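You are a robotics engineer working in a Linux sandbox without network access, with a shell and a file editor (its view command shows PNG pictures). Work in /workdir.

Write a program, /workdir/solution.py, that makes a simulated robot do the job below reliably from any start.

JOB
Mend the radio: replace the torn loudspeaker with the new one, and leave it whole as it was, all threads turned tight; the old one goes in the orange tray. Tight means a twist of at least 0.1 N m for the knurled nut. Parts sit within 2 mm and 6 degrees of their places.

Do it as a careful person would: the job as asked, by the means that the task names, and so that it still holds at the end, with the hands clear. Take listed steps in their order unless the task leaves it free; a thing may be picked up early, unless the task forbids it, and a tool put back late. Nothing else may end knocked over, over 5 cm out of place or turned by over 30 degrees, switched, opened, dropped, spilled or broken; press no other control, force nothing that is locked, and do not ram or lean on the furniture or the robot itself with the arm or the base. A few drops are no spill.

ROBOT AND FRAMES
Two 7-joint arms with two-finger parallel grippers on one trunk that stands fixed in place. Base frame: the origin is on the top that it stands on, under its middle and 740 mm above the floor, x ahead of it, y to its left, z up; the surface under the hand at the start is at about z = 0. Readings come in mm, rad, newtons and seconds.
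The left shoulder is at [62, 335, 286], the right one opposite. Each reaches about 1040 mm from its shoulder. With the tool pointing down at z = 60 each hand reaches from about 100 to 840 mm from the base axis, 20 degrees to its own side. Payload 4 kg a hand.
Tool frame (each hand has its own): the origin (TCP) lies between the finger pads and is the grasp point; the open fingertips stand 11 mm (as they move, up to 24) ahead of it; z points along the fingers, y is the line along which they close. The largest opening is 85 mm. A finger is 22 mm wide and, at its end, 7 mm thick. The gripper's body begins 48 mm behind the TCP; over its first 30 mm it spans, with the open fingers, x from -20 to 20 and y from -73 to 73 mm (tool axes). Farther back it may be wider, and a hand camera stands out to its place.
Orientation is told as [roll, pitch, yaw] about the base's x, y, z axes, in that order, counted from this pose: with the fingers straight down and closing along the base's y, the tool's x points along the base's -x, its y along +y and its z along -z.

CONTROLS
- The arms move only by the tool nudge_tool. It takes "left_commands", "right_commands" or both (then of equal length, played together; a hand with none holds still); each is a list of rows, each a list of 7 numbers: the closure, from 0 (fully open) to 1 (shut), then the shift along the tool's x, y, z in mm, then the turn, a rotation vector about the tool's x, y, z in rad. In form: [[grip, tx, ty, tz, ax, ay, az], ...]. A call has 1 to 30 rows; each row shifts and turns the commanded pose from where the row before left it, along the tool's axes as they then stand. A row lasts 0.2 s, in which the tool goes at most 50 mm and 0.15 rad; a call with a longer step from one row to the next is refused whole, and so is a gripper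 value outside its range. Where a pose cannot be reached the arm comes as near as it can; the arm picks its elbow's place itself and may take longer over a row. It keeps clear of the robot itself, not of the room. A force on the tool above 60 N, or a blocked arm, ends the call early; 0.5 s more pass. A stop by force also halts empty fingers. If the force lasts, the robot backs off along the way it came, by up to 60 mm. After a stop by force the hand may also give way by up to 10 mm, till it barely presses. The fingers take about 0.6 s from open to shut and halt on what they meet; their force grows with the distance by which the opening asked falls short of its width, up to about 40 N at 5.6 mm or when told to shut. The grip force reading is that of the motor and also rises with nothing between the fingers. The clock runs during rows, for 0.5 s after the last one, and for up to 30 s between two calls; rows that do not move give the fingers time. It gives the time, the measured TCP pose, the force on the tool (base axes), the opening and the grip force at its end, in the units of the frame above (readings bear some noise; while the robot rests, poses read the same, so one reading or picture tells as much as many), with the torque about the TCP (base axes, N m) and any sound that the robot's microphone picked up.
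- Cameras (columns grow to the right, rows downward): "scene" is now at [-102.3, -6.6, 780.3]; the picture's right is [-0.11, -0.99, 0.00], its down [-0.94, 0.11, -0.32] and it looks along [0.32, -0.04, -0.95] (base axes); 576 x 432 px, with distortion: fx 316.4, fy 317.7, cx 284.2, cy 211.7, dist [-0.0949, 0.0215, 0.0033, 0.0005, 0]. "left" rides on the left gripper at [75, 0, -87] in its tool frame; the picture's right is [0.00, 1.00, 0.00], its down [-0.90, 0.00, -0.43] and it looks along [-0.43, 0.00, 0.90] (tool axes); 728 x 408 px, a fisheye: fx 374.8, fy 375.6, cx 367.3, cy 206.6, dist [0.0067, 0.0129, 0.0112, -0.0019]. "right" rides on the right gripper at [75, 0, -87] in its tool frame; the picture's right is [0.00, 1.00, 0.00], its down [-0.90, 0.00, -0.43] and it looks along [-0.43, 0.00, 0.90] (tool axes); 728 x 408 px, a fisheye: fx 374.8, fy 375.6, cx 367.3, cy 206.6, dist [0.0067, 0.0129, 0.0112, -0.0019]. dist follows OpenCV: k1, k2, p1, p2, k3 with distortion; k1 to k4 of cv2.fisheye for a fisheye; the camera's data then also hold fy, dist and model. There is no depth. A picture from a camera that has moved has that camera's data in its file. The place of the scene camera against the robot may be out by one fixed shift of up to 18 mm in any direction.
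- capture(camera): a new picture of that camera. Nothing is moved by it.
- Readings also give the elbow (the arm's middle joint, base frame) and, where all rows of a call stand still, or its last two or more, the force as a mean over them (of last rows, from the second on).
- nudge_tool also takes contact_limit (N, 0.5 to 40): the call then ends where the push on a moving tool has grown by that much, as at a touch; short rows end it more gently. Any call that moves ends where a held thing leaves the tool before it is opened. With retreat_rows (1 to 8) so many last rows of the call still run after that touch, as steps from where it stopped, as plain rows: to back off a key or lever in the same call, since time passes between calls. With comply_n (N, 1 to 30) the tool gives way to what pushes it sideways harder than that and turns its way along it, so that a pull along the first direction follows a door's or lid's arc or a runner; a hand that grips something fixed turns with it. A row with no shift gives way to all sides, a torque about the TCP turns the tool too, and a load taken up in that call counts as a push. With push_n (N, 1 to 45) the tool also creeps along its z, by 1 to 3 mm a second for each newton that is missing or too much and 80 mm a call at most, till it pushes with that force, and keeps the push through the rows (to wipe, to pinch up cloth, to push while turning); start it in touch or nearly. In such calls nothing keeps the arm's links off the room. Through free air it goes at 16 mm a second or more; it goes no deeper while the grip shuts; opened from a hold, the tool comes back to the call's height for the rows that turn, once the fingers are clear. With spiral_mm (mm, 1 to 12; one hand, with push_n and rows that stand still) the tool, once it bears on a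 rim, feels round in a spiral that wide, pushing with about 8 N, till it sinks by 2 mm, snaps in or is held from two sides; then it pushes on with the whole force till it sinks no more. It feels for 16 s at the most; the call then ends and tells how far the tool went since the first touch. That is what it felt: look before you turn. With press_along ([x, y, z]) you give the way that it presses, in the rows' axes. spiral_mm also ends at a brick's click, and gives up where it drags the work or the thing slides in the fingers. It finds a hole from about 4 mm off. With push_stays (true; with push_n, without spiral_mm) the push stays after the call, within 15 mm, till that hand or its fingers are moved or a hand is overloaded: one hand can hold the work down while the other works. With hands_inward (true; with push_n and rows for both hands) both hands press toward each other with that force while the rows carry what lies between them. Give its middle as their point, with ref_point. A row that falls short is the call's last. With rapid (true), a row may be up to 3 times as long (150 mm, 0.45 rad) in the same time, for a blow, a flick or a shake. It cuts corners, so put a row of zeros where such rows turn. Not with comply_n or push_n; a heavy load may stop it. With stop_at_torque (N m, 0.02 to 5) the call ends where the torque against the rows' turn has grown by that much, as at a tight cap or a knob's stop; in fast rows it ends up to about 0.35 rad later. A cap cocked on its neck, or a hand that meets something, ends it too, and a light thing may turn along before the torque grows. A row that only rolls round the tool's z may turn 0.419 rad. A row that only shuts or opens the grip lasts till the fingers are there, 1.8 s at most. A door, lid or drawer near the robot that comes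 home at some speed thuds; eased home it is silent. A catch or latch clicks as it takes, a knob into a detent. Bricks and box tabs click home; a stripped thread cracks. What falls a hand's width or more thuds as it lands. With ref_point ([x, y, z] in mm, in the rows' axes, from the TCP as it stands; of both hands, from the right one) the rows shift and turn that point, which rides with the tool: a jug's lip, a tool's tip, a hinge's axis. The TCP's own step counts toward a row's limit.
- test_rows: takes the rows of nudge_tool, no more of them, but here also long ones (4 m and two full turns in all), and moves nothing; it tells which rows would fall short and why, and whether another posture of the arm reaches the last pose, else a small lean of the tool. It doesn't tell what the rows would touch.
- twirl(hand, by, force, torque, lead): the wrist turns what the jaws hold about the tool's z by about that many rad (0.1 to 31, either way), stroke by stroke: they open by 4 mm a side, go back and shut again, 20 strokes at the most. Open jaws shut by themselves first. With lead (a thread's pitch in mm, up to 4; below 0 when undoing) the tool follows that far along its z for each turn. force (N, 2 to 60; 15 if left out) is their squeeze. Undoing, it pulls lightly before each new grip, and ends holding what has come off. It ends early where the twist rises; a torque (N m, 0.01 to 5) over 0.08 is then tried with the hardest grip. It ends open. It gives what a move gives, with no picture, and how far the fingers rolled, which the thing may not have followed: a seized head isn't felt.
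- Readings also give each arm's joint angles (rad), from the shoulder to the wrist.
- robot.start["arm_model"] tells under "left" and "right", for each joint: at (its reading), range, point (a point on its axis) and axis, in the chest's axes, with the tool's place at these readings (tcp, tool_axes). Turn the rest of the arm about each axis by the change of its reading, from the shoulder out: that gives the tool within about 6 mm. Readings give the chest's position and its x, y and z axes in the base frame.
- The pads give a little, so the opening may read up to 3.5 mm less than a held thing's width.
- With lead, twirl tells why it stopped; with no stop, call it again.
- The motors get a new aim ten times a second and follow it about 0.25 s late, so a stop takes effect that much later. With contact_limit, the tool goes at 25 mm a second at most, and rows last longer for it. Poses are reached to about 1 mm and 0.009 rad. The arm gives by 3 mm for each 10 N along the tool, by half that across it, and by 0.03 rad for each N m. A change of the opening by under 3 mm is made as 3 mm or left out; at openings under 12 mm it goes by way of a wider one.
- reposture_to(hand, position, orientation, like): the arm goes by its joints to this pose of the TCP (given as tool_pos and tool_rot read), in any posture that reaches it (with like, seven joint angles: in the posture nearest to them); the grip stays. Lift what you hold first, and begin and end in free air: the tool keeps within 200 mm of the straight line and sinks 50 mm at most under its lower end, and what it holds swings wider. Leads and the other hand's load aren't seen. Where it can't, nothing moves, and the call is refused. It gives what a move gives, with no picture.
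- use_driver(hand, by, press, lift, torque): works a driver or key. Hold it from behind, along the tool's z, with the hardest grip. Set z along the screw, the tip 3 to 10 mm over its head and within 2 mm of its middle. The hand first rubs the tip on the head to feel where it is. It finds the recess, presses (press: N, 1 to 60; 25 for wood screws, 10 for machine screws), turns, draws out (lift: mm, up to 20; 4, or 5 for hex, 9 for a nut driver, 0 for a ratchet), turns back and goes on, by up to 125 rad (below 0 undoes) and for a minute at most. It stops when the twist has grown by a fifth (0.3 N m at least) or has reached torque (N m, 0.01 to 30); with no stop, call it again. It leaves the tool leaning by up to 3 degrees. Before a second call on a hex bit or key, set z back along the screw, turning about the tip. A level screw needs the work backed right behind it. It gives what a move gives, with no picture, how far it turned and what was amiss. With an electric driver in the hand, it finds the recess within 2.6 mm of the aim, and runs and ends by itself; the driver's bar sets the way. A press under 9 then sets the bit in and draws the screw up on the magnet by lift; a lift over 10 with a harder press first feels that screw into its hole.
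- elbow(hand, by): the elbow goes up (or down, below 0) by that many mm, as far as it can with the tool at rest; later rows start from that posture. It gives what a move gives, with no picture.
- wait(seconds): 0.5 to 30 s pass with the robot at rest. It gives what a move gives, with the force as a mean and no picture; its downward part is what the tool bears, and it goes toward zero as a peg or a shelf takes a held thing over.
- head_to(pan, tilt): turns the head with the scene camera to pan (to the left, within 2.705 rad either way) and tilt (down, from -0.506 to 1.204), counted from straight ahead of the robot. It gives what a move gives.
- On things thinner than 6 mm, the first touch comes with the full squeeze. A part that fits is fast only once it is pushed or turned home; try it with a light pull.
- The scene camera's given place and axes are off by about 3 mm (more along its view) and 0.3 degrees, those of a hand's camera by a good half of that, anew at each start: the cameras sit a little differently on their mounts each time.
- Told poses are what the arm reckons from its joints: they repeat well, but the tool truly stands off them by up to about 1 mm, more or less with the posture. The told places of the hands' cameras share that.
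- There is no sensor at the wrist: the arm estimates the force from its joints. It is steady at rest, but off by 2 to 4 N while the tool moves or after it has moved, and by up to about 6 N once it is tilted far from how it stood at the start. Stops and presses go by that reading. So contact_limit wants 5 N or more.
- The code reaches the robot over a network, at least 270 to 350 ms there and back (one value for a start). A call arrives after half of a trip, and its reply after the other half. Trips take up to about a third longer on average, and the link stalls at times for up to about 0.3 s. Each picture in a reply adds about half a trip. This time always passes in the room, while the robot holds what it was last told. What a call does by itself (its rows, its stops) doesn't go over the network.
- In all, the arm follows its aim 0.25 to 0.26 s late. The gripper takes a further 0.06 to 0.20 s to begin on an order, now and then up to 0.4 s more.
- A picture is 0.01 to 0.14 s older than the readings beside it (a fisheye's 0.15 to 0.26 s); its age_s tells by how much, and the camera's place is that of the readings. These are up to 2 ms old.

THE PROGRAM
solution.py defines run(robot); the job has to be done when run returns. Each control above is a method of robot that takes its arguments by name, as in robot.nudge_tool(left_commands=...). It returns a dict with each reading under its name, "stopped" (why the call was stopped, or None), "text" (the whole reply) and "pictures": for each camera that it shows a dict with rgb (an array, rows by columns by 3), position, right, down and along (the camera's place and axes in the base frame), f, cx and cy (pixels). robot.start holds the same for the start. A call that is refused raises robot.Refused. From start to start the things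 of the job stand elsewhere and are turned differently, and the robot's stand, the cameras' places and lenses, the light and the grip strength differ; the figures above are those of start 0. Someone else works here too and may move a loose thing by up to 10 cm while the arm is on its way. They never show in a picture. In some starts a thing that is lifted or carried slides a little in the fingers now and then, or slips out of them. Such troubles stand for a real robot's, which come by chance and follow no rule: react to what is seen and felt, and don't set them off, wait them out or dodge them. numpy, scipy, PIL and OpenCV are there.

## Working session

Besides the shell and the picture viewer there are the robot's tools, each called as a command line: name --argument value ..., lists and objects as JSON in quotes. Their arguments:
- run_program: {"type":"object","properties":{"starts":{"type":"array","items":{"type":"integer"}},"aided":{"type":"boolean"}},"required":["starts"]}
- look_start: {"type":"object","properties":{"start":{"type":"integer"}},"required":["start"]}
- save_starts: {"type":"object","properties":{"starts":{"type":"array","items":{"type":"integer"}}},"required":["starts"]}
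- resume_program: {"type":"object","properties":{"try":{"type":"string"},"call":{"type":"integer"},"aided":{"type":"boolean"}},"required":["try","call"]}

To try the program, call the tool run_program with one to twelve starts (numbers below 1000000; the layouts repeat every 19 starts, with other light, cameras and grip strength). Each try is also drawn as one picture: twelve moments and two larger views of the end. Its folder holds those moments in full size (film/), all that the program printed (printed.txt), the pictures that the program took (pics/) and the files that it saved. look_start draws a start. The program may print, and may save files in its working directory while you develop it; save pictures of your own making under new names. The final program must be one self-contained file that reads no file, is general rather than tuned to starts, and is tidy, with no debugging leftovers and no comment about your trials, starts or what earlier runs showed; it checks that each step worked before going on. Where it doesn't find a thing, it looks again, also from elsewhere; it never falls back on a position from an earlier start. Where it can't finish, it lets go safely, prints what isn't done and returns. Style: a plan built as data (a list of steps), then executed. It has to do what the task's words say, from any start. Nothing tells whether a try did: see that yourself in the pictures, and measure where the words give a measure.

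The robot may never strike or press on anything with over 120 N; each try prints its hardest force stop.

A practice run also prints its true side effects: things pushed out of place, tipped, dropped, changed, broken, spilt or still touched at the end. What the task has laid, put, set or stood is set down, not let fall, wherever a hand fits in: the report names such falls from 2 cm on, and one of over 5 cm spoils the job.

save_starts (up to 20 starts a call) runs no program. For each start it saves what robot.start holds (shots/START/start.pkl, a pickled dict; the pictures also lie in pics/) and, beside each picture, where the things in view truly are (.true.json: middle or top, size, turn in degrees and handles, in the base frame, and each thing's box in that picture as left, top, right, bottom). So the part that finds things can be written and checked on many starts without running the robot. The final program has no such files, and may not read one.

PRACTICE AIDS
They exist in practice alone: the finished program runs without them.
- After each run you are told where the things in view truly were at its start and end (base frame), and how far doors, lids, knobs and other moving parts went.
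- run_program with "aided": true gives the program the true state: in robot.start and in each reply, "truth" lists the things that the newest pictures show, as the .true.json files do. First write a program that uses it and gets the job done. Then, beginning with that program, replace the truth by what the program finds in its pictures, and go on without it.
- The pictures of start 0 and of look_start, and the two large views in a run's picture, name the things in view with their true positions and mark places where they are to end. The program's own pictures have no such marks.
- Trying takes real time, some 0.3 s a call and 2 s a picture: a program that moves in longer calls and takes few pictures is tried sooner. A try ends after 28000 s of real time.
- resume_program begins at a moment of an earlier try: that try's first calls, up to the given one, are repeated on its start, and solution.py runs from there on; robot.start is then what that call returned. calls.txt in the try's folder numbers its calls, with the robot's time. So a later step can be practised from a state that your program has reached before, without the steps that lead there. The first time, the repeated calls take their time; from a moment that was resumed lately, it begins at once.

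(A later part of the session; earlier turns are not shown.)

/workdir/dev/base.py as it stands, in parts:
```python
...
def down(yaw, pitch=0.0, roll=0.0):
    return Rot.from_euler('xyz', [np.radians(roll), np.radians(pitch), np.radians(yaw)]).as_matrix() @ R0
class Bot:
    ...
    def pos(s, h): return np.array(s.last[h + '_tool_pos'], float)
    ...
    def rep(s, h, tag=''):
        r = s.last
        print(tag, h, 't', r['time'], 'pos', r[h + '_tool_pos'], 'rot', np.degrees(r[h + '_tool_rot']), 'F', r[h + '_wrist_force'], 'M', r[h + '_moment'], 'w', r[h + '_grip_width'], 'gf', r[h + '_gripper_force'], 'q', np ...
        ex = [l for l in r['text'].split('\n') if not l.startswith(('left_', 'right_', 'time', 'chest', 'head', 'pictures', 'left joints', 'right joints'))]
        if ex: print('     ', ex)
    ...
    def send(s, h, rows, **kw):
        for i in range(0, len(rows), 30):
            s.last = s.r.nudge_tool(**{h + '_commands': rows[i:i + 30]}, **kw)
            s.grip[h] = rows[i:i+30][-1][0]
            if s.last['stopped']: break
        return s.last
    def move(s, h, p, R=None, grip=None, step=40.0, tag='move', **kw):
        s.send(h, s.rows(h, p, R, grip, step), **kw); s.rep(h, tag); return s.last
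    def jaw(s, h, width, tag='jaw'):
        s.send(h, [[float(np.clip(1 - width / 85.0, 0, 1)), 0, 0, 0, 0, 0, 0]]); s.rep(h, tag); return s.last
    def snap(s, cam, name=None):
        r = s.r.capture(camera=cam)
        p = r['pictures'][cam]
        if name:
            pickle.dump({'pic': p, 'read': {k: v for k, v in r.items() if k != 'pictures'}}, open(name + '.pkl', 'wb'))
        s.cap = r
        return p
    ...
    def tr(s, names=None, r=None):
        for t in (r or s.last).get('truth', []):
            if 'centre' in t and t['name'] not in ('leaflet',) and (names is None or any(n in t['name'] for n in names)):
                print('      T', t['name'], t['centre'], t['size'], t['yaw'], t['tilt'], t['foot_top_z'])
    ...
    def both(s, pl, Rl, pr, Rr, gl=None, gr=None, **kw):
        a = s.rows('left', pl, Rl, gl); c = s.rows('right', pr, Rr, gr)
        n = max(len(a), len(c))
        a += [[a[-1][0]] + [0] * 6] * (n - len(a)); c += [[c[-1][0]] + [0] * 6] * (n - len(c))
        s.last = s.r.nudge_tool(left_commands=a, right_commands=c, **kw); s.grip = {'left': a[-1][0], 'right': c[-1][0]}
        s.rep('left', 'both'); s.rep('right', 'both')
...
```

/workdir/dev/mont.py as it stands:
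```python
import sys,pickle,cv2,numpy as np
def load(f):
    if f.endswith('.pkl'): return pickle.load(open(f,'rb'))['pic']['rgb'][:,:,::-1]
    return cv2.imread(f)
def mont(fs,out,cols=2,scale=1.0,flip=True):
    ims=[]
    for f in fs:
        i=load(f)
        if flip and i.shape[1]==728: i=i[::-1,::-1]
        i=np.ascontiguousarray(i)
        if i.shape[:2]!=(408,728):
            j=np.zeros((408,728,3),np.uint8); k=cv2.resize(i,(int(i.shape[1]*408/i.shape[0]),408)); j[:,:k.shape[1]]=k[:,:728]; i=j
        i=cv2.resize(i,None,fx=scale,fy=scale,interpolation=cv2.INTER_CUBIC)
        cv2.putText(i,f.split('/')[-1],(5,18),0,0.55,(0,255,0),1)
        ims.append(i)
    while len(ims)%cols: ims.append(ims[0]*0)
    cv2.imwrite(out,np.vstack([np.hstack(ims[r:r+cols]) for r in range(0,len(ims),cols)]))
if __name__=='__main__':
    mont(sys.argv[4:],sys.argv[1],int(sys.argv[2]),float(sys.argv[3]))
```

run_program --starts '[0]' --aided true

```text
start 0: the program ran to its end; ended at 37 s after 26 calls; force stops 0; side effects: pr grille is still touched; pr knob0 is still touched; picture: runs/008_start0/film.png
truly, at the start (base frame, mm): radio case middle [195.0, -25.0, 29.0], turned -87.0 degrees; new loudspeaker middle [163.0, 142.0, 12.0], turned -171.0 degrees; speaker grille middle [195.0, -25.0, 34.0], turned -87.0 degrees; radio front panel middle [195.0, -25.0, 29.0], turned -87.0 degrees; knurled nut middle [191.0, 45.0, 40.0], turned -87.0 degrees; radio knob middle [191.0, 45.0, 56.0], turned -87.0 degrees; knurled nut middle [198.0, -95.0, 40.0], turned -87.0 degrees; radio knob middle [198.0, -95.0, 56.0], turned -87.0 degrees; orange tray top [80.0, -190.0, 4.0], turned -90.0 degrees; leaflet middle [351.0, 28.0, 133.0], turned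 -87.0 degrees; orange tray middle [80.0, -190.0, 13.0], turned -90.0 degrees
truly, at the end (base frame, mm): radio case middle [195.0, -23.0, 29.0], turned -87.0 degrees; new loudspeaker middle [163.0, 142.0, 12.0], turned -171.0 degrees; speaker grille middle [195.0, -23.0, 33.0], turned -87.0 degrees; radio front panel middle [195.0, -23.0, 29.0], turned -87.0 degrees; knurled nut middle [191.0, 47.0, 40.0], turned -87.0 degrees; radio knob middle [192.0, 45.0, 107.0], turned -87.0 degrees; knurled nut middle [199.0, -93.0, 40.0], turned -87.0 degrees; radio knob middle [199.0, -93.0, 56.0], turned -87.0 degrees; orange tray top [80.0, -190.0, 4.0], turned -90.0 degrees; leaflet middle [351.0, 28.0, 133.0], turned -87.0 degrees; orange tray middle [80.0, -190.0, 13.0], turned -90.0 degrees
5.2 ] F [-1.0, 0.0, -3.4] M [-0.05, -0.24, -0.11] w 24.4 gf 40.0 q [ 1.13  0.4  -0.01  2.25  0.01  0.49 -2.46] e [135. 184. 673.]
[-1.6, -5.1, 25.0] [197.1, -50.7, 62.0]
      T radio case [195.0, -24.0, 29.0] [190.0, 58.0, 58.0] -87.0 0 [0.0, 58.0]
      T radio knob [191.0, 45.0, 69.0] [24.0, 24.0, 16.0] -87.0 0 [60.0, 77.0]
      T radio knob [198.0, -94.0, 56.0] [24.0, 24.0, 16.0] -87.0 0 [48.0, 64.0]
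pull left t 29.0 pos [190.6, 44.6, 87.8] rot [   0.17   -0.11 -105.2 ] F [-1.6, 1.3, -3.9] M [-0.3, -0.22, -0.11] w 24.4 gf 40.1 q [ 1.13  0.4  -0.01  2.25  0.01  0.49 -2.46] e [135. 185. 674.]
[-1.7, -4.8, 24.8] [197.1, -50.6, 62.0]
      T radio case [195.0, -24.0, 29.0] [190.0, 58.0, 58.0] -87.0 0 [0.0, 58.0]
      T radio knob [191.0, 45.0, 70.0] [24.0, 24.0, 16.0] -87.0 0 [61.0, 78.0]
      T radio knob [198.0, -94.0, 56.0] [24.0, 24.0, 16.0] -87.0 0 [48.0, 64.0]
pull left t 30.6 pos [190.5, 44.7, 89.9] rot [   0.17   -0.11 -105.2 ] F [-1.9, -0.2, -3.9] M [-0.06, -0.27, -0.25] w 24.4 gf 39.3 q [ 1.13  0.39 -0.01  2.25  0.01  0.5  -2.46] e [134. 187. 675.]
[-1.6, -4.7, 24.7] [197.1, -50.3, 61.9]
      T radio case [195.0, -24.0, 29.0] [190.0, 58.0, 58.0] -87.0 0 [0.0, 58.0]
      T radio knob [191.0, 45.0, 72.0] [24.0, 24.0, 16.0] -87.0 0 [64.0, 80.0]
      T radio knob [198.0, -94.0, 56.0] [24.0, 24.0, 16.0] -87.0 0 [48.0, 64.0]
pull left t 32.3 pos [190.7, 44.8, 91.8] rot [   0.17   -0.11 -105.2 ] F [-1.8, -0.5, -2.3] M [-0.06, -0.28, -0.17] w 24.4 gf 39.8 q [ 1.13  0.39 -0.01  2.24  0.01  0.51 -2.46] e [133. 189. 676.]
[-1.8, -4.5, 24.7] [197.1, -50.2, 61.9]
      T radio case [195.0, -24.0, 29.0] [190.0, 58.0, 58.0] -87.0 0 [0.0, 58.0]
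      T radio knob [191.0, 45.0, 74.0] [24.0, 24.0, 16.0] -87.0 0 [66.0, 82.0]
      T radio knob [199.0, -94.0, 56.0] [24.0, 24.0, 16.0] -87.0 0 [48.0, 64.0]
pull left t 33.9 pos [190.3, 45.2, 94.1] rot [   0.17   -0.11 -105.2 ] F [-1.2, 0.9, -0.8] M [-0.27, -0.14, -0.09] w 24.4 gf 39.8 q [ 1.13  0.38 -0.01  2.24  0.01  0.52 -2.46] e [132. 191. 677.]
[-1.5, -4.3, 24.6] [197.2, -50.1, 61.9]
      T radio case [195.0, -24.0, 29.0] [190.0, 58.0, 58.0] -87.0 0 [0.0, 58.0]
      T radio knob [190.0, 45.0, 76.0] [24.0, 24.0, 16.0] -87.0 0 [68.0, 84.0]
      T radio knob [199.0, -93.0, 56.0] [24.0, 24.0, 16.0] -87.0 0 [48.0, 64.0]
move left t 35.5 pos [191.6, 45.0, 125.2] rot [   0.29   -0.17 -105.2 ] F [0.7, 0.0, -2.2] M [-0.06, 0.13, -0.12] w 24.4 gf 39.4 q [ 1.12  0.3  -0.01  2.2   0.01  0.63 -2.45] e [119. 219. 687.]
```

```bash
cd /workdir; D=$(ls -d runs/* | tail -1); cat $D/printed.txt | cut -c1-330; cd $D; python3 ../../dev/mont.py /workdir/pics/b.png 2 1.2 k2.pkl k3.pkl k4.pkl film/11*
```

```text
both left t 3.5 pos [219.6, 100.1, 279.3] rot [ -0.11   0.   110.01] F [-0.9, 0.5, -0.5] M [-0.06, -0.1, -0.05] w 42.5 gf 0.1 q [ 0.62 -0.02 -0.33  1.97 -0.01  1.19  0.27] e [ 55. 341. 706.]
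both right t 3.5 pos [229.6, -149.9, 259.0] rot [   0.17    0.   -110.29] F [-1.6, 1.2, -0.9] M [0.05, -0.2, -0.07] w 0.0 gf 32.1 q [ 0.1  -0.09 -0.64  2.09 -0.06  1.12  0.5 ] e [  19. -341.  705.]
both left t 7.3 pos [190.5, 44.9, 129.5] rot [  -0.23   -0.11 -139.8 ] F [-0.6, -1.2, 0.9] M [0.09, -0.08, 0.09] w 42.5 gf 0.1 q [ 0.98  0.3  -0.18  2.19  0.09  0.66 -1.93] e [134. 228. 687.]
both right t 7.3 pos [204.2, -109.2, 130.7] rot [  0.11  -0.23 140.2 ] F [-0.6, -0.1, 0.6] M [0.25, -0.04, 0.18] w 0.0 gf 32.3 q [ 0.53  0.25 -0.53  2.32  0.21  0.62 -1.92] e [ 149. -285.  695.]
both left t 9.1 pos [191.7, 44.9, 120.1] rot [   0.23   -0.11 -105.14] F [-0.4, -0.2, -0.9] M [0.07, -0.11, 0.03] w 42.5 gf 0.0 q [ 1.12  0.32 -0.02  2.21  0.02  0.62 -2.46] e [122. 215. 686.]
both right t 9.1 pos [198.1, -95.7, 129.6] rot [ -2.18  -7.68 105.08] F [-0.3, -1.1, -0.5] M [0.37, -0.05, 0.02] w 0.0 gf 32.2 q [ 0.56  0.19 -0.43  2.4   0.01  0.45 -2.3 ] e [ 127. -295.  700.]
test right (197, -60, 120) 20 every row is in reach
test right (197, -40, 120) 20 every row is in reach
test right (197, -20, 120) 20 every row is in reach
test right (197, 0, 120) 20 every row is in reach
move right t 11.9 pos [197.5, -51.1, 100.2] rot [ -2.23  -7.62 105.08] F [-1.1, -0.2, -0.2] M [0.21, -0.18, 0.01] w 0.0 gf 32.2 q [ 0.74  0.34 -0.37  2.34  0.17  0.36 -2.55] e [ 166. -241.  683.]
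move right t 12.9 pos [196.5, -53.1, 64.4] rot [ -2.06  -7.68 105.02] F [-0.8, -0.6, -0.3] M [0.08, 0.06, -0.03] w 0.0 gf 32.2 q [ 0.83  0.44 -0.26  2.39  0.23  0.2  -2.6 ] e [ 184. -201.  667.]
move left t 14.2 pos [190.2, 45.1, 73.7] rot [   0.17   -0.11 -105.2 ] F [-0.1, 0.4, -0.1] M [-0.15, 0.06, 0.04] w 42.5 gf 0.1 q [ 1.13  0.44 -0.01  2.26  0.02  0.44 -2.46] e [141. 171. 667.]
jaw left t 15.6 pos [190.1, 45.1, 74.2] rot [   0.29   -0.11 -105.2 ] F [-1.4, 0.1, -0.2] M [-0.13, -0.09, 0.03] w 24.4 gf 39.8 q [ 1.13  0.43 -0.01  2.26  0.02  0.44 -2.46] e [140. 172. 668.]
press right t 17.5 pos [196.8, -51.7, 62.0] rot [ -2.41  -7.91 105.08] F [-2.2, -6.7, 25.9] M [0.09, 0.09, 0.11] w 0.0 gf 29.5 q [ 0.85  0.45 -0.25  2.4   0.23  0.18 -2.6 ] e [ 184. -198.  666.]
      T radio case [194.0, -25.0, 29.0] [190.0, 58.0, 58.0] -87.0 0 [0.0, 58.0]
pull left t 19.1 pos [191.0, 45.2, 76.2] rot [   0.17   -0.11 -105.2 ] F [-2.7, -0.1, 0.7] M [0.01, -0.11, -0.14] w 24.4 gf 40.0 q [ 1.12  0.43 -0.02  2.26  0.02  0.45 -2.46] e [140. 174. 668.]
      ['heard: pop']
[-1.8, -6.0, 25.4] [197.0, -51.3, 62.0]
      T radio case [194.0, -25.0, 29.0] [190.0, 58.0, 58.0] -87.0 0 [0.0, 58.0]
      T radio knob [191.0, 45.0, 58.0] [24.0, 24.0, 16.0] -87.0 0 [50.0, 66.0]
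      T radio knob [198.0, -94.0, 56.0] [24.0, 24.0, 16.0] -87.0 0 [48.0, 64.0]
pull left t 20.8 pos [191.1, 45.1, 78.2] rot [   0.17   -0.11 -105.2 ] F [-0.9, 0.3, -1.6] M [-0.08, -0.11, -0.13] w 24.4 gf 39.9 q [ 1.13  0.42 -0.01  2.26  0.02  0.46 -2.46] e [139. 176. 669.]
[-1.7, -5.9, 25.4] [197.0, -51.2, 62.0]
      T radio case [195.0, -24.0, 29.0] [190.0, 58.0, 58.0] -87.0 0 [0.0, 58.0]
      T radio knob [191.0, 45.0, 60.0] [24.0, 24.0, 16.0] -87.0 0 [52.0, 69.0]
      T radio knob [198.0, -94.0, 56.0] [24.0, 24.0, 16.0] -87.0 0 [48.0, 64.0]
pull left t 22.4 pos [191.0, 45.5, 80.2] rot [   0.17   -0.11 -105.2 ] F [0.2, 0.8, -1.6] M [-0.13, -0.02, -0.15] w 24.4 gf 40.2 q [ 1.13  0.42 -0.01  2.26  0.02  0.46 -2.46] e [138. 178. 670.]
[-1.6, -5.6, 25.2] [197.0, -51.1, 62.0]
      T radio case [195.0, -24.0, 29.0] [190.0, 58.0, 58.0] -87.0 0 [0.0, 58.0]
      T radio knob [191.0, 45.0, 62.0] [24.0, 24.0, 16.0] -87.0 0 [54.0, 70.0]
      T radio knob [198.0, -94.0, 56.0] [24.0, 24.0, 16.0] -87.0 0 [48.0, 64.0]
pull left t 24.1 pos [191.0, 45.5, 82.1] rot [   0.17   -0.11 -105.2 ] F [0.3, 0.7, -2.4] M [-0.2, 0.06, -0.19] w 24.4 gf 39.9 q [ 1.13  0.41 -0.01  2.25  0.02  0.47 -2.46] e [137. 180. 671.]
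[-1.7, -5.3, 25.1] [197.0, -51.0, 62.0]
      T radio case [195.0, -24.0, 29.0] [190.0, 58.0, 58.0] -87.0 0 [0.0, 58.0]
      T radio knob [191.0, 45.0, 64.0] [24.0, 24.0, 16.0] -87.0 0 [56.0, 72.0]
      T radio knob [198.0, -94.0, 56.0] [24.0, 24.0, 16.0] -87.0 0 [48.0, 64.0]
pull left t 25.7 pos [190.8, 45.5, 84.4] rot [   0.17   -0.11 -105.2 ] F [0.9, 0.1, -3.3] M [-0.06, 0.07, -0.16] w 24.4 gf 39.4 q [ 1.13  0.41 -0.01  2.25  0.02  0.48 -2.46] e [136. 182. 672.]
[-1.5, -5.2, 25.0] [197.0, -50.9, 62.0]
      T radio case [195.0, -24.0, 29.0] [190.0, 58.0, 58.0] -87.0 0 [0.0, 58.0]
      T radio knob [191.0, 45.0, 66.0] [24.0, 24.0, 16.0] -87.0 0 [58.0, 75.0]
      T radio knob [198.0, -94.0, 56.0] [24.0, 24.0, 16.0] -87.0 0 [48.0, 64.0]
pull left t 27.3 pos [190.8, 45.2, 86.8] rot [   0.17   -0.11 -105.2 ] F [-1.0, 0.0, -3.4] M [-0.05, -0.24, -0.11] w 24.4 gf 40.0 q [ 1.13  0.4  -0.01  2.25  0.01  0.49 -2.46] e [135. 184. 673.]
[-1.6, -5.1, 25.0] [197.1, -50.7, 62.0]
      T radio case [195.0, -24.0, 29.0] [190.0, 58.0, 58.0] -87.0 0 [0.0, 58.0]
      T radio knob [191.0, 45.0, 69.0] [24.0, 24.0, 16.0] -87.0 0 [60.0, 77.0]
      T radio knob [198.0, -94.0, 56.0] [24.0, 24.0, 16.0] -87.0 0 [48.0, 64.0]
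pull left t 29.0 pos [190.6, 44.6, 87.8] rot [   0.17   -0.11 -105.2 ] F [-1.6, 1.3, -3.9] M [-0.3, -0.22, -0.11] w 24.4 gf 40.1 q [ 1.13  0.4  -0.01  2.25  0.01  0.49 -2.46] e [135. 185. 674.]
[-1.7, -4.8, 24.8] [197.1, -50.6, 62.0]
      T radio case [195.0, -24.0, 29.0] [190.0, 58.0, 58.0] -87.0 0 [0.0, 58.0]
      T radio knob [191.0, 45.0, 70.0] [24.0, 24.0, 16.0] -87.0 0 [61.0, 78.0]
      T radio knob [198.0, -94.0, 56.0] [24.0, 24.0, 16.0] -87.0 0 [48.0, 64.0]
pull left t 30.6 pos [190.5, 44.7, 89.9] rot [   0.17   -0.11 -105.2 ] F [-1.9, -0.2, -3.9] M [-0.06, -0.27, -0.25] w 24.4 gf 39.3 q [ 1.13  0.39 -0.01  2.25  0.01  0.5  -2.46] e [134. 187. 675.]
[-1.6, -4.7, 24.7] [197.1, -50.3, 61.9]
      T radio case [195.0, -24.0, 29.0] [190.0, 58.0, 58.0] -87.0 0 [0.0, 58.0]
      T radio knob [191.0, 45.0, 72.0] [24.0, 24.0, 16.0] -87.0 0 [64.0, 80.0]
      T radio knob [198.0, -94.0, 56.0] [24.0, 24.0, 16.0] -87.0 0 [48.0, 64.0]
pull left t 32.3 pos [190.7, 44.8, 91.8] rot [   0.17   -0.11 -105.2 ] F [-1.8, -0.5, -2.3] M [-0.06, -0.28, -0.17] w 24.4 gf 39.8 q [ 1.13  0.39 -0.01  2.24  0.01  0.51 -2.46] e [133. 189. 676.]
[-1.8, -4.5, 24.7] [197.1, -50.2, 61.9]
      T radio case [195.0, -24.0, 29.0] [190.0, 58.0, 58.0] -87.0 0 [0.0, 58.0]
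      T radio knob [191.0, 45.0, 74.0] [24.0, 24.0, 16.0] -87.0 0 [66.0, 82.0]
      T radio knob [199.0, -94.0, 56.0] [24.0, 24.0, 16.0] -87.0 0 [48.0, 64.0]
pull left t 33.9 pos [190.3, 45.2, 94.1] rot [   0.17   -0.11 -105.2 ] F [-1.2, 0.9, -0.8] M [-0.27, -0.14, -0.09] w 24.4 gf 39.8 q [ 1.13  0.38 -0.01  2.24  0.01  0.52 -2.46] e [132. 191. 677.]
[-1.5, -4.3, 24.6] [197.2, -50.1, 61.9]
      T radio case [195.0, -24.0, 29.0] [190.0, 58.0, 58.0] -87.0 0 [0.0, 58.0]
      T radio knob [190.0, 45.0, 76.0] [24.0, 24.0, 16.0] -87.0 0 [68.0, 84.0]
      T radio knob [199.0, -93.0, 56.0] [24.0, 24.0, 16.0] -87.0 0 [48.0, 64.0]
move left t 35.5 pos [191.6, 45.0, 125.2] rot [   0.29   -0.17 -105.2 ] F [0.7, 0.0, -2.2] M [-0.06, 0.13, -0.12] w 24.4 gf 39.4 q [ 1.12  0.3  -0.01  2.2   0.01  0.63 -2.45] e [119. 219. 687.]
```

View /workdir/pics/b.png

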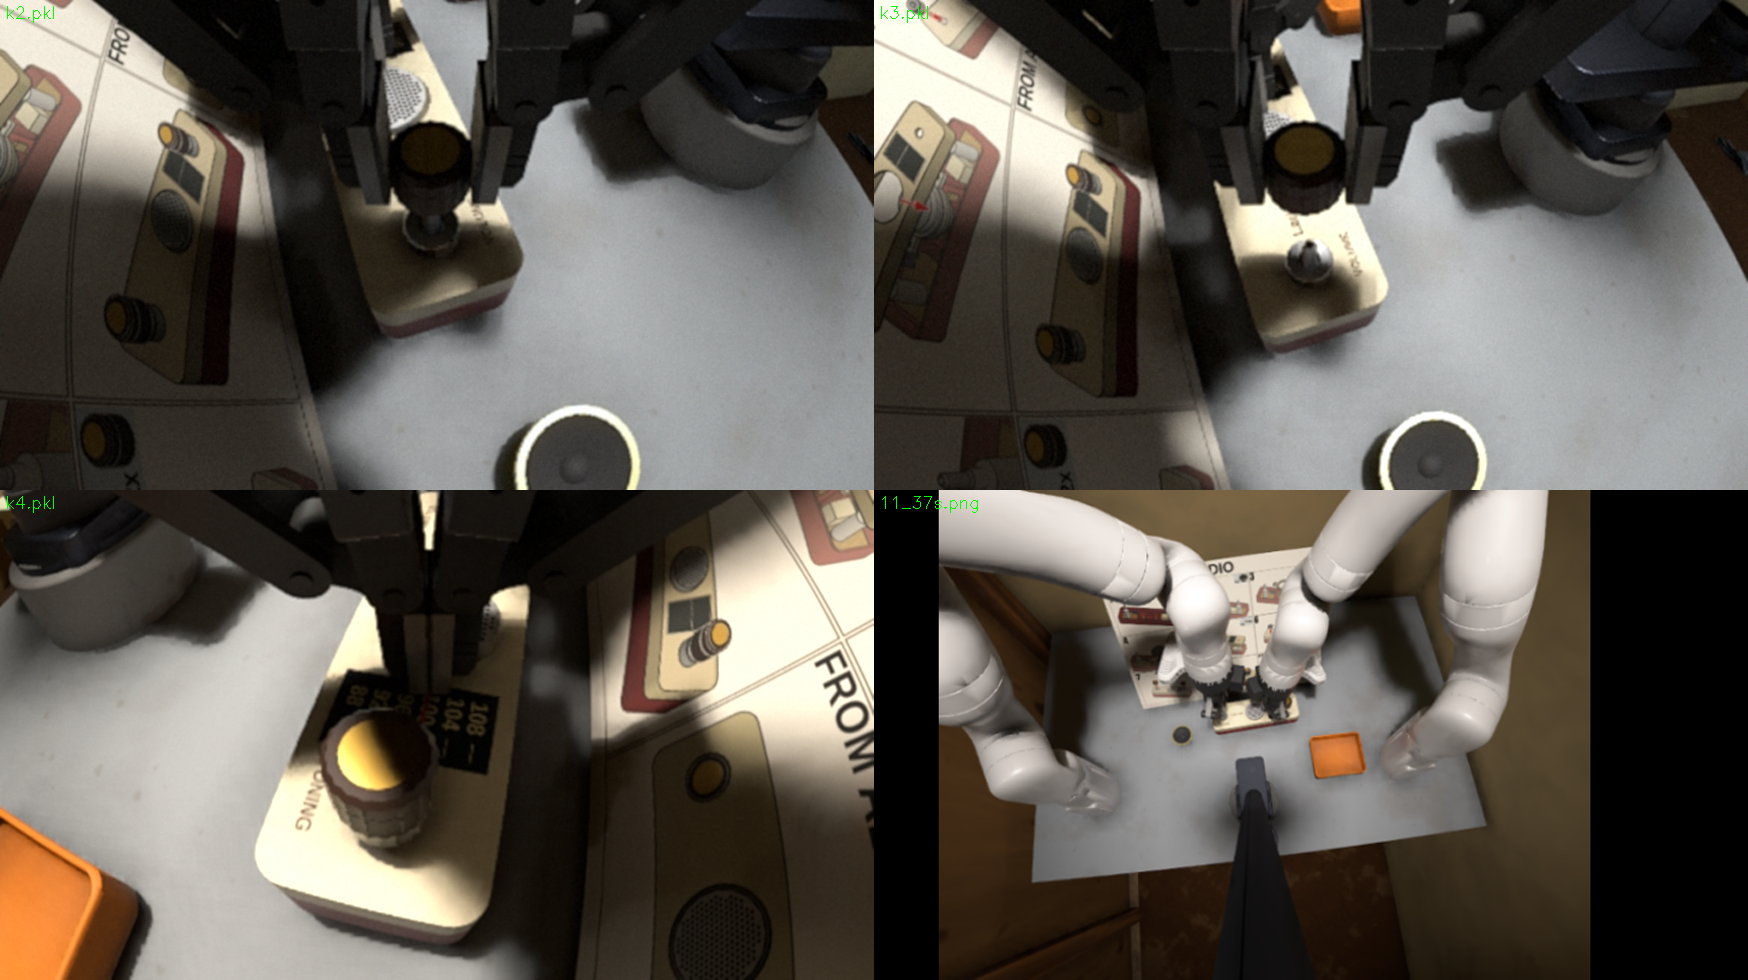

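```bash
cd /workdir; cat runs/008_start0/calls.txt | tail -5; cat > dev/e6.py <<'EOF'
def run(robot):
    b = Bot(robot); b.grip={'left':1.0,'right':1.0}
    b.move('right',[198,-90,130])
    b.move('left',[125,50,110],down(190))
    b.move('left',[125,50,36])
    b.move('left',[125,50,20],step=2,contact_limit=5); b.tr(['knob'])
    b.jaw('left',45); b.tr(['knob'])
    b.move('left',[125,50,130])
    b.both([193,10,120],down(250),[199,-93,120],down(-250),1.0,0.5)
    b.both([193,15,62],down(250),[199,-93,74],down(-250),1.0,0.5)
    b.jaw('right',0)
    b.send('left',[[1,0,0,0,0,0,0]]*3,push_n=15,push_stays=True); b.rep('left','press'); b.tr(['case'])
    for i in range(4):
        b.send('right',[[1,0,0,-0.7,0,0,0]]+[[1,0,0,0,0,0,0]]*2); b.rep('right','pull'); print(b.last['left_wrist_force'])
    b.move('right',[199,-93,125]); b.tr(['case','knob'])
    b.move('left',[191,47,130],down(180),grip=0.55)
    b.move('right',[125,-60,110],down(-180))
    b.move('right',[125,-60,34])
    b.move('right',[125,-60,20],step=2,contact_limit=5)
    b.jaw('right',45); b.tr(['knob'])
    b.move('right',[125,-60,130])
    b.move('right',[260,-280,330])
    b.move('left',[191,47,130],down(130),grip=0.55)
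    b.snap('left','n0')
    b.move('left',[191,47,61.5])
    b.snap('left','n1'); b.tr(None,b.cap)
    b.jaw('left',0)
    for i in range(4):
        b.send('left',[[1,0,0,0,0,0,-0.1]]*2+[[1,0,0,0,0,0,0]]*2); b.rep('left','turn'); b.tr(['case','nut'])
EOF
cat dev/base.py dev/e6.py > solution.py
```

```text
22 33.9 s nudge_tool
23 34.3 s capture
24 35.5 s nudge_tool
25 35.8 s capture
26 36.3 s capture
```

resume_program --try "008_start0" --call 24 --aided true

```text
start 0: the program ran to its end; ended at 87 s after 31 calls; force stops 0; side effects: pr nut0 is still touched; picture: runs/009_start0/film.png
truly, at the start (base frame, mm): radio case middle [195.0, -25.0, 29.0], turned -87.0 degrees; new loudspeaker middle [163.0, 142.0, 12.0], turned -171.0 degrees; speaker grille middle [195.0, -25.0, 34.0], turned -87.0 degrees; radio front panel middle [195.0, -25.0, 29.0], turned -87.0 degrees; knurled nut middle [191.0, 45.0, 40.0], turned -87.0 degrees; radio knob middle [191.0, 45.0, 56.0], turned -87.0 degrees; knurled nut middle [198.0, -95.0, 40.0], turned -87.0 degrees; radio knob middle [198.0, -95.0, 56.0], turned -87.0 degrees; orange tray top [80.0, -190.0, 4.0], turned -90.0 degrees; leaflet middle [351.0, 28.0, 133.0], turned -87.0 degrees; orange tray middle [80.0, -190.0, 13.0], turned -90.0 degrees
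truly, at the end (base frame, mm): radio case middle [195.0, -24.0, 29.0], turned -88.0 degrees; new loudspeaker middle [163.0, 142.0, 12.0], turned -171.0 degrees; speaker grille middle [195.0, -24.0, 34.0], turned -88.0 degrees; radio front panel middle [195.0, -24.0, 29.0], turned -88.0 degrees; knurled nut middle [192.0, 46.0, 40.0], turned -47.0 degrees; radio knob middle [125.0, 49.0, 8.0], turned -152.0 degrees; knurled nut middle [198.0, -94.0, 40.0], turned -88.0 degrees; radio knob middle [128.0, -55.0, 8.0], turned -15.0 degrees; orange tray top [80.0, -190.0, 4.0], turned -90.0 degrees; leaflet middle [351.0, 28.0, 133.0], turned -87.0 degrees; orange tray middle [80.0, -190.0, 13.0], turned -90.0 degrees
.0] -171.0 0 [0.0, 23.0]
      T speaker grille [195.0, -25.0, 34.0] [49.0, 49.0, 11.0] -87.0 0 [28.0, 39.0]
      T radio front panel [195.0, -24.0, 29.0] [190.0, 58.0, 14.0] -87.0 0 [22.0, 36.0]
      T knurled nut [191.0, 46.0, 40.0] [19.0, 19.0, 8.0] -87.0 0 [36.0, 44.0]
      T radio knob [125.0, 49.0, 8.0] [24.0, 24.0, 16.0] -152.0 0 [0.0, 16.0]
      T knurled nut [198.0, -94.0, 40.0] [19.0, 19.0, 8.0] -87.0 0 [36.0, 44.0]
      T radio knob [128.0, -55.0, 8.0] [24.0, 24.0, 16.0] -15.0 0 [0.0, 16.0]
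      T orange tray [80.0, -190.0, 13.0] [110.0, 90.0, 26.0] -90.0 0 [0.0, 26.0]
jaw left t 80.0 pos [190.9, 47.2, 61.6] rot [  0.     0.   130.18] F [0.1, 0.6, -0.9] M [-0.28, 0.04, -0.03] w 19.6 gf 39.8 q [ 0.8   0.52 -0.44  2.26  0.51  0.45 -0.79] e [208. 186. 652.]
turn left t 81.7 pos [190.7, 47.0, 61.6] rot [  0.11  -0.11 141.58] F [-0.7, -1.0, -1.1] M [0.21, -0.04, 0.04] w 19.1 gf 39.8 q [ 0.84  0.51 -0.39  2.27  0.45  0.44 -0.92] e [200. 183. 654.]
      T radio case [195.0, -24.0, 29.0] [190.0, 58.0, 58.0] -87.0 0 [0.0, 58.0]
      T knurled nut [192.0, 46.0, 40.0] [19.0, 19.0, 8.0] -81.0 0 [36.0, 44.0]
      T knurled nut [198.0, -94.0, 40.0] [19.0, 19.0, 8.0] -87.0 0 [36.0, 44.0]
turn left t 83.3 pos [190.6, 46.8, 61.6] rot [  0.11  -0.11 152.98] F [-1.5, -1.3, -0.6] M [0.08, -0.18, -0.01] w 19.1 gf 39.8 q [ 0.88  0.5  -0.33  2.27  0.38  0.43 -1.05] e [192. 180. 656.]
      T radio case [195.0, -24.0, 29.0] [190.0, 58.0, 58.0] -87.0 0 [0.0, 58.0]
      T knurled nut [192.0, 46.0, 40.0] [19.0, 19.0, 8.0] -70.0 0 [36.0, 44.0]
      T knurled nut [198.0, -94.0, 40.0] [19.0, 19.0, 8.0] -87.0 0 [36.0, 44.0]
turn left t 85.0 pos [190.6, 46.7, 61.7] rot [  0.06  -0.11 164.61] F [-0.9, 0.8, -1.0] M [-0.19, -0.08, 0.0] w 19.1 gf 39.0 q [ 0.93  0.49 -0.27  2.27  0.32  0.42 -1.19] e [183. 176. 658.]
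      T radio case [195.0, -24.0, 29.0] [190.0, 58.0, 58.0] -87.0 0 [0.0, 58.0]
      T knurled nut [192.0, 46.0, 40.0] [19.0, 19.0, 8.0] -58.0 0 [36.0, 44.0]
      T knurled nut [198.0, -94.0, 40.0] [19.0, 19.0, 8.0] -87.0 0 [36.0, 44.0]
turn left t 86.6 pos [190.7, 46.4, 61.7] rot [  0.11  -0.11 175.73] F [1.2, -0.2, -1.1] M [-0.08, 0.4, 0.07] w 19.1 gf 39.9 q [ 0.97  0.48 -0.22  2.27  0.25  0.41 -1.32] e [175. 173. 659.]
      T radio case [195.0, -24.0, 29.0] [190.0, 58.0, 58.0] -88.0 0 [0.0, 58.0]
      T knurled nut [192.0, 46.0, 40.0] [19.0, 19.0, 8.0] -47.0 0 [36.0, 44.0]
      T knurled nut [198.0, -94.0, 40.0] [19.0, 19.0, 8.0] -88.0 0 [36.0, 44.0]
```

```bash
cd /workdir; D=$(ls -d runs/* | tail -1); echo $D; cat $D/printed.txt | cut -c1-250; cd $D; python3 ../../dev/mont.py /workdir/pics/b.png 2 1.2 n0.pkl n1.pkl
```

```text
runs/009_start0
move right t 36.7 pos [197.6, -90.6, 121.9] rot [ -2.41  -7.68 105.08] F [-1.6, -0.4, 0.6] M [-0.03, -0.22, -0.13] w 0.0 gf 32.0 q [ 0.56  0.22 -0.47  2.41  0.07  0.41 -2.38] e [ 140. -288.  697.]
move left t 39.4 pos [124.6, 49.7, 110.1] rot [  -0.11    0.   -169.77] F [-0.6, -0.1, -0.9] M [0.06, -0.01, 0.0] w 24.4 gf 40.2 q [ 1.09  0.32 -0.31  2.29  0.18  0.56 -1.71] e [126. 217. 686.]
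move left t 40.7 pos [125.7, 50.4, 35.4] rot [   0.     -0.11 -170.11] F [-0.7, 0.3, -0.5] M [-0.11, -0.11, 0.02] w 24.4 gf 39.8 q [ 1.22  0.53 -0.15  2.37  0.31  0.26 -1.82] e [139. 132. 648.]
move left t 42.9 pos [125.4, 49.4, 26.1] rot [   0.     -0.11 -170.11] F [0.8, -0.3, -0.3] M [0.02, 0.17, 0.15] w 24.4 gf 40.4 q [ 1.24  0.56 -0.13  2.37  0.31  0.22 -1.83] e [139. 120. 642.]
      ["stopped in row 7 (left hand): the force on the tool changed by as much as was asked; the commanded pose now lies on the row's line, as far along as the tool got"]
      T radio knob [125.0, 49.0, 8.0] [24.0, 24.0, 16.0] -152.0 0 [0.0, 17.0]
      T radio knob [199.0, -93.0, 56.0] [24.0, 24.0, 16.0] -87.0 0 [48.0, 64.0]
jaw left t 44.3 pos [125.4, 49.3, 26.1] rot [   0.     -0.11 -170.11] F [0.8, -0.6, -1.0] M [0.02, 0.18, 0.15] w 45.1 gf 0.1 q [ 1.24  0.56 -0.13  2.37  0.31  0.22 -1.83] e [139. 120. 642.]
      T radio knob [125.0, 49.0, 8.0] [24.0, 24.0, 16.0] -152.0 0 [0.0, 16.0]
      T radio knob [199.0, -93.0, 56.0] [24.0, 24.0, 16.0] -87.0 0 [48.0, 64.0]
move left t 45.8 pos [124.5, 50.9, 130.6] rot [   0.17    0.   -170.23] F [0.7, -0.1, -2.4] M [-0.2, 0.12, -0.27] w 45.1 gf 0.0 q [ 1.07  0.26 -0.32  2.26  0.14  0.63 -1.67] e [116. 239. 693.]
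both left t 48.2 pos [191.0, 11.5, 119.4] rot [   0.23   -0.29 -110.07] F [-4.6, 1.9, -0.9] M [-0.35, -0.37, -0.3] w 0.0 gf 32.0 q [ 1.16  0.37 -0.02  2.12  0.01  0.65 -2.4 ] e [125. 193. 678.]
both right t 48.2 pos [200.2, -94.9, 119.3] rot [  0.11  -0.17 109.49] F [2.7, -2.4, -0.9] M [0.06, 0.17, 0.03] w 42.5 gf 0.0 q [ 0.68  0.28 -0.41  2.31  0.2   0.58 -2.48] e [ 152. -263.  691.]
both left t 49.7 pos [194.0, 15.6, 62.4] rot [   0.17   -0.4  -109.72] F [-2.4, 2.6, 2.1] M [-0.51, -0.28, -0.12] w 0.0 gf 32.1 q [ 1.16  0.5  -0.01  2.19  0.    0.44 -2.39] e [146. 147. 655.]
both right t 49.7 pos [198.3, -92.9, 73.5] rot [  0.23  -0.11 110.18] F [1.3, -3.9, -1.4] M [0.41, -0.03, 0.07] w 42.5 gf 0.0 q [ 0.79  0.41 -0.31  2.37  0.32  0.4  -2.59] e [ 182. -216.  672.]
jaw right t 51.6 pos [198.0, -93.3, 73.6] rot [  0.11   0.   110.29] F [1.7, -4.4, 0.7] M [0.46, -0.08, 0.03] w 24.4 gf 39.9 q [ 0.79  0.41 -0.31  2.37  0.32  0.4  -2.59] e [ 181. -215.  672.]
press left t 53.1 pos [194.6, 15.6, 59.5] rot [   0.34   -0.34 -109.66] F [-2.5, 6.6, 12.2] M [-0.68, -0.27, 0.06] w 0.0 gf 29.8 q [ 1.16  0.51 -0.    2.19  0.    0.43 -2.39] e [146. 144. 653.]
      T radio case [194.0, -24.0, 29.0] [190.0, 58.0, 58.0] -87.0 0 [0.0, 58.0]
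pull right t 54.5 pos [197.9, -93.1, 74.8] rot [ -0.11  -0.23 110.52] F [-1.1, -2.6, -0.2] M [0.57, -0.21, 0.11] w 24.4 gf 40.0 q [ 0.79  0.41 -0.31  2.37  0.32  0.4  -2.59] e [ 180. -217.  673.]
      ['heard: pop']
[-2.5, 2.6, 11.7]
pull right t 56.0 pos [198.0, -93.3, 75.1] rot [  0.    -0.11 110.41] F [0.6, -6.1, 0.8] M [0.62, 0.04, -0.1] w 24.4 gf 39.9 q [ 0.79  0.41 -0.32  2.37  0.32  0.4  -2.59] e [ 180. -217.  673.]
[-2.4, 6.7, 15.3]
pull right t 57.4 pos [197.9, -93.7, 76.0] rot [ -0.11   0.   110.52] F [1.5, -6.4, 0.5] M [0.62, 0.14, 0.04] w 24.4 gf 40.2 q [ 0.79  0.4  -0.32  2.37  0.32  0.41 -2.59] e [ 179. -218.  674.]
[-2.9, 6.4, 17.7]
pull right t 59.0 pos [198.0, -93.1, 77.0] rot [ -0.23  -0.29 110.58] F [-1.5, -6.4, -1.3] M [0.66, -0.2, 0.18] w 24.4 gf 39.9 q [ 0.78  0.4  -0.32  2.37  0.31  0.4  -2.58] e [ 179. -220.  674.]
[-3.1, 6.8, 15.4]
move right t 60.2 pos [198.1, -90.7, 125.7] rot [  0.     0.23 110.58] F [-1.0, -0.4, -1.4] M [0.18, -0.03, 0.02] w 24.4 gf 39.9 q [ 0.7   0.27 -0.41  2.29  0.19  0.61 -2.47] e [ 147. -264.  692.]
      T radio case [195.0, -24.0, 29.0] [190.0, 58.0, 58.0] -87.0 0 [0.0, 58.0]
      T radio knob [125.0, 49.0, 8.0] [24.0, 24.0, 16.0] -152.0 0 [0.0, 16.0]
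      T radio knob [199.0, -91.0, 108.0] [24.0, 24.0, 16.0] -86.0 1 [100.0, 117.0]
move left t 62.9 pos [190.3, 46.9, 123.7] rot [  0.23  -0.11 179.91] F [-1.6, -0.2, -3.0] M [-0.11, -0.22, -0.16] w 38.1 gf 0.1 q [ 0.82  0.33 -0.38  2.2   0.2   0.64 -1.35] e [157. 234. 684.]
move right t 65.5 pos [125.4, -59.5, 109.9] rot [  0.     0.11 179.79] F [0.4, 0.1, -0.7] M [0.19, 0.0, -0.08] w 24.4 gf 39.3 q [ 0.77  0.38 -0.71  2.3   0.44  0.59 -1.82] e [ 173. -231.  679.]
move right t 66.8 pos [127.4, -55.8, 45.1] rot [ -2.12   2.01 179.51] F [2.0, 0.2, 23.2] M [1.08, -0.97, 0.01] w 24.4 gf 40.3 q [ 1.1   0.51 -0.33  2.41  0.75  0.27 -2.13] e [ 156. -152.  655.]
move right t 68.3 pos [127.6, -54.7, 43.3] rot [ -2.52   2.41 179.68] F [-1.9, 0.0, 1.2] M [0.15, -0.37, 0.05] w 24.4 gf 39.7 q [ 1.14  0.51 -0.29  2.42  0.77  0.25 -2.14] e [ 150. -148.  654.]
      ["stopped in row 4 (right hand): the force on the tool changed by as much as was asked (hand on the other arm); the commanded pose now lies on the row's line, as far along as the tool got"]
jaw right t 69.6 pos [127.5, -54.7, 43.4] rot [ -2.52   2.41 179.62] F [-0.9, -0.7, -0.5] M [0.18, -0.17, 0.03] w 45.1 gf 0.1 q [ 1.14  0.51 -0.29  2.42  0.77  0.25 -2.14] e [ 150. -148.  654.]
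      T radio knob [125.0, 49.0, 8.0] [24.0, 24.0, 16.0] -152.0 0 [0.0, 16.0]
      T radio knob [128.0, -55.0, 8.0] [24.0, 24.0, 16.0] -15.0 0 [0.0, 16.0]
move right t 71.1 pos [125.0, -60.0, 129.4] rot [ -2.58   2.46 179.62] F [-1.4, 0.6, 0.2] M [0.09, -0.11, -0.06] w 45.1 gf 0.0 q [ 0.79  0.27 -0.68  2.33  0.38  0.59 -1.77] e [ 141. -257.  692.]
move right t 74.0 pos [260.1, -280.0, 329.9] rot [ -2.92   2.35 179.62] F [-1.0, -0.2, -1.4] M [0.14, -0.12, 0.08] w 45.1 gf 0.0 q [ 0.18 -0.29  0.    2.02 -0.04  1.36 -0.17] e [ -56. -357.  689.]
move left t 76.3 pos [191.2, 46.9, 130.3] rot [  0.    -0.11 130.12] F [-0.1, -0.3, -1.8] M [0.04, -0.02, -0.1] w 38.1 gf 0.1 q [ 0.64  0.36 -0.62  2.18  0.32  0.69 -0.61] e [180. 248. 681.]
move left t 78.1 pos [190.7, 47.3, 61.9] rot [ -0.11  -0.17 130.18] F [-0.2, 0.5, -1.4] M [-0.18, -0.04, -0.08] w 38.1 gf 0.2 q [ 0.8   0.52 -0.45  2.26  0.5   0.46 -0.78] e [209. 186. 652.]
      T radio case [195.0, -24.0, 29.0] [190.0, 58.0, 58.0] -87.0 0 [0.0, 58.0]
      T new loudspeaker [163.0, 142.0, 12.0] [46.0, 46.0, 23.0] -171.0 0 [0.0, 23.0]
      T speaker grille [195.0, -25.0, 34.0] [49.0, 49.0, 11.0] -87.0 0 [28.0, 39.0]
      T radio front panel [195.0, -24.0, 29.0] [190.0, 58.0, 14.0] -87.0 0 [22.0, 36.0]
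      T knurled nut [191.0, 46.0, 40.0] [19.0, 19.0, 8.0] -87.0 0 [36.0, 44.0]
      T radio knob [125.0, 49.0, 8.0] [24.0, 24.0, 16.0] -152.0 0 [0.0, 16.0]
      T knurled nut [198.0, -94.0, 40.0] [19.0, 19.0, 8.0] -87.0 0 [36.0, 44.0]
      T radio knob [128.0, -55.0, 8.0] [24.0, 24.0, 16.0] -15.0 0 [0.0, 16.0]
      T orange tray [80.0, -190.0, 13.0] [110.0, 90.0, 26.0] -90.0 0 [0.0, 26.0]
jaw left t 80.0 pos [190.9, 47.2, 61.6] rot [  0.     0.   130.18] F [0.1, 0.6, -0.9] M [-0.28, 0.04, -0.03] w 19.6 gf 39.8 q [ 0.8   0.52 -0.44  2.26  0.51  0.45 -0.79] e [208. 186. 652.]
turn left t 81.7 pos [190.7, 47.0, 61.6] rot [  0.11  -0.11 141.58] F [-0.7, -1.0, -1.1] M [0.21, -0.04, 0.04] w 19.1 gf 39.8 q [ 0.84  0.51 -0.39  2.27  0.45  0.44 -0.92] e [200. 183. 654.]
      T radio case [195.0, -24.0, 29.0] [190.0, 58.0, 58.0] -87.0 0 [0.0, 58.0]
      T knurled nut [192.0, 46.0, 40.0] [19.0, 19.0, 8.0] -81.0 0 [36.0, 44.0]
      T knurled nut [198.0, -94.0, 40.0] [19.0, 19.0, 8.0] -87.0 0 [36.0, 44.0]
turn left t 83.3 pos [190.6, 46.8, 61.6] rot [  0.11  -0.11 152.98] F [-1.5, -1.3, -0.6] M [0.08, -0.18, -0.01] w 19.1 gf 39.8 q [ 0.88  0.5  -0.33  2.27  0.38  0.43 -1.05] e [192. 180. 656.]
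      T radio case [195.0, -24.0, 29.0] [190.0, 58.0, 58.0] -87.0 0 [0.0, 58.0]
      T knurled nut [192.0, 46.0, 40.0] [19.0, 19.0, 8.0] -70.0 0 [36.0, 44.0]
      T knurled nut [198.0, -94.0, 40.0] [19.0, 19.0, 8.0] -87.0 0 [36.0, 44.0]
turn left t 85.0 pos [190.6, 46.7, 61.7] rot [  0.06  -0.11 164.61] F [-0.9, 0.8, -1.0] M [-0.19, -0.08, 0.0] w 19.1 gf 39.0 q [ 0.93  0.49 -0.27  2.27  0.32  0.42 -1.19] e [183. 176. 658.]
      T radio case [195.0, -24.0, 29.0] [190.0, 58.0, 58.0] -87.0 0 [0.0, 58.0]
      T knurled nut [192.0, 46.0, 40.0] [19.0, 19.0, 8.0] -58.0 0 [36.0, 44.0]
      T knurled nut [198.0, -94.0, 40.0] [19.0, 19.0, 8.0] -87.0 0 [36.0, 44.0]
turn left t 86.6 pos [190.7, 46.4, 61.7] rot [  0.11  -0.11 175.73] F [1.2, -0.2, -1.1] M [-0.08, 0.4, 0.07] w 19.1 gf 39.9 q [ 0.97  0.48 -0.22  2.27  0.25  0.41 -1.32] e [175. 173. 659.]
      T radio case [195.0, -24.0, 29.0] [190.0, 58.0, 58.0] -88.0 0 [0.0, 58.0]
      T knurled nut [192.0, 46.0, 40.0] [19.0, 19.0, 8.0] -47.0 0 [36.0, 44.0]
      T knurled nut [198.0, -94.0, 40.0] [19.0, 19.0, 8.0] -88.0 0 [36.0, 44.0]
```

View /workdir/pics/b.png

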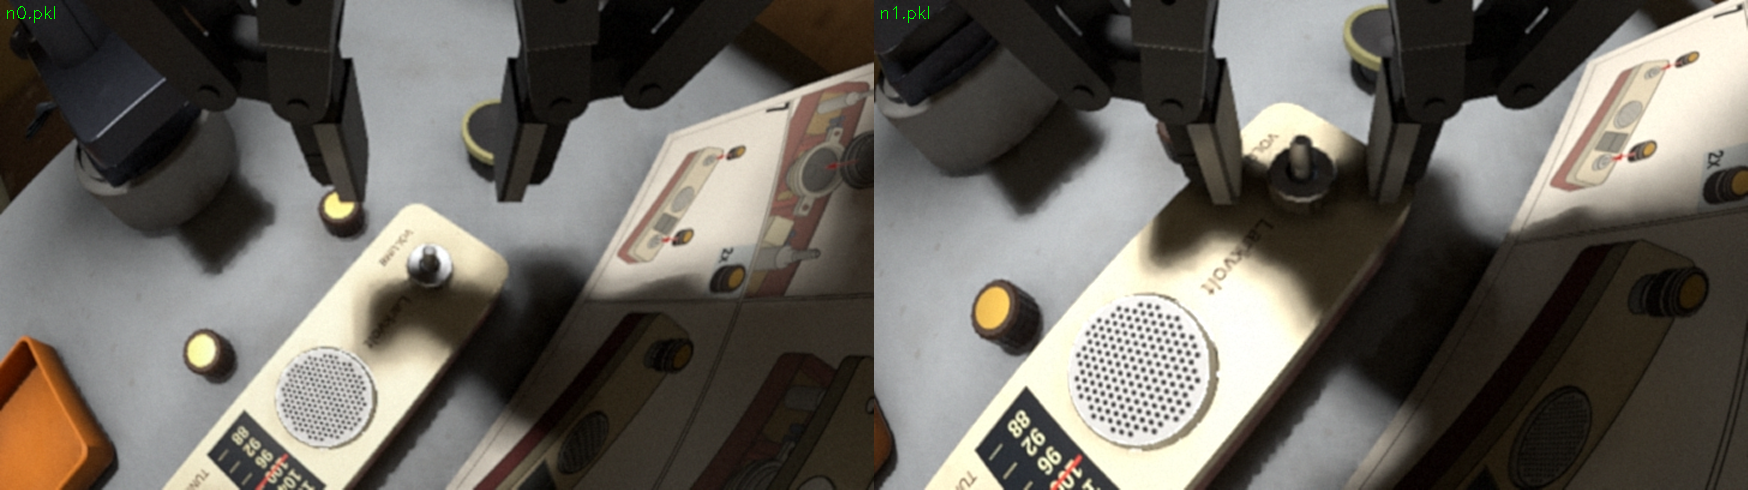

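```bash
cd /workdir; cat runs/009_start0/calls.txt | tail -3; cat > dev/e7.py <<'EOF'
def undo(b,h):
    for i in range(5):
        b.last=b.r.twirl(hand=h,by=-6.3,force=25,lead=-1.0); b.rep(h,'twirl'); b.tr(['case','nut'])
        if b.last[h+'_grip_width']<21: return True
def run(robot):
    b = Bot(robot); b.grip={'left':1.0,'right':0.47}
    h='left'
    if not undo(b,h): return
    b.grip[h]=1.0
    b.snap(h,'n2')
    p=b.pos(h); b.move(h,[p[0],p[1],115]); b.tr(['case','nut'])
    b.snap(h,'n3')
    b.move(h,[125,-5,110],down(180))
    b.move(h,[125,-5,32])
    b.move(h,[125,-5,20],step=2,contact_limit=5); b.tr(['nut'])
    b.jaw(h,36)
    b.move(h,[125,-5,60]); b.snap(h,'n4')
    b.move(h,[125,-5,110])
    b.move(h,[198,-94,110],down(180)); b.move(h,[198,-94,61.5])
    if not undo(b,h): return
    b.grip[h]=1.0
    p=b.pos(h); b.move(h,[p[0],p[1],115]); b.tr(['case','nut'])
    b.move(h,[140,-110,110],down(180))
    b.move(h,[140,-110,32])
    b.move(h,[140,-110,20],step=2,contact_limit=5); b.tr(['nut'])
    b.jaw(h,36)
    b.move(h,[140,-110,110])
    b.move(h,[195,-24,110],down(92),grip=0.1)
    b.snap(h,'p0'); b.tr(None,b.cap)
EOF
cat dev/base.py dev/e7.py > solution.py
```

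```text
53 83.3 s nudge_tool
54 85.0 s nudge_tool
55 86.6 s nudge_tool
```

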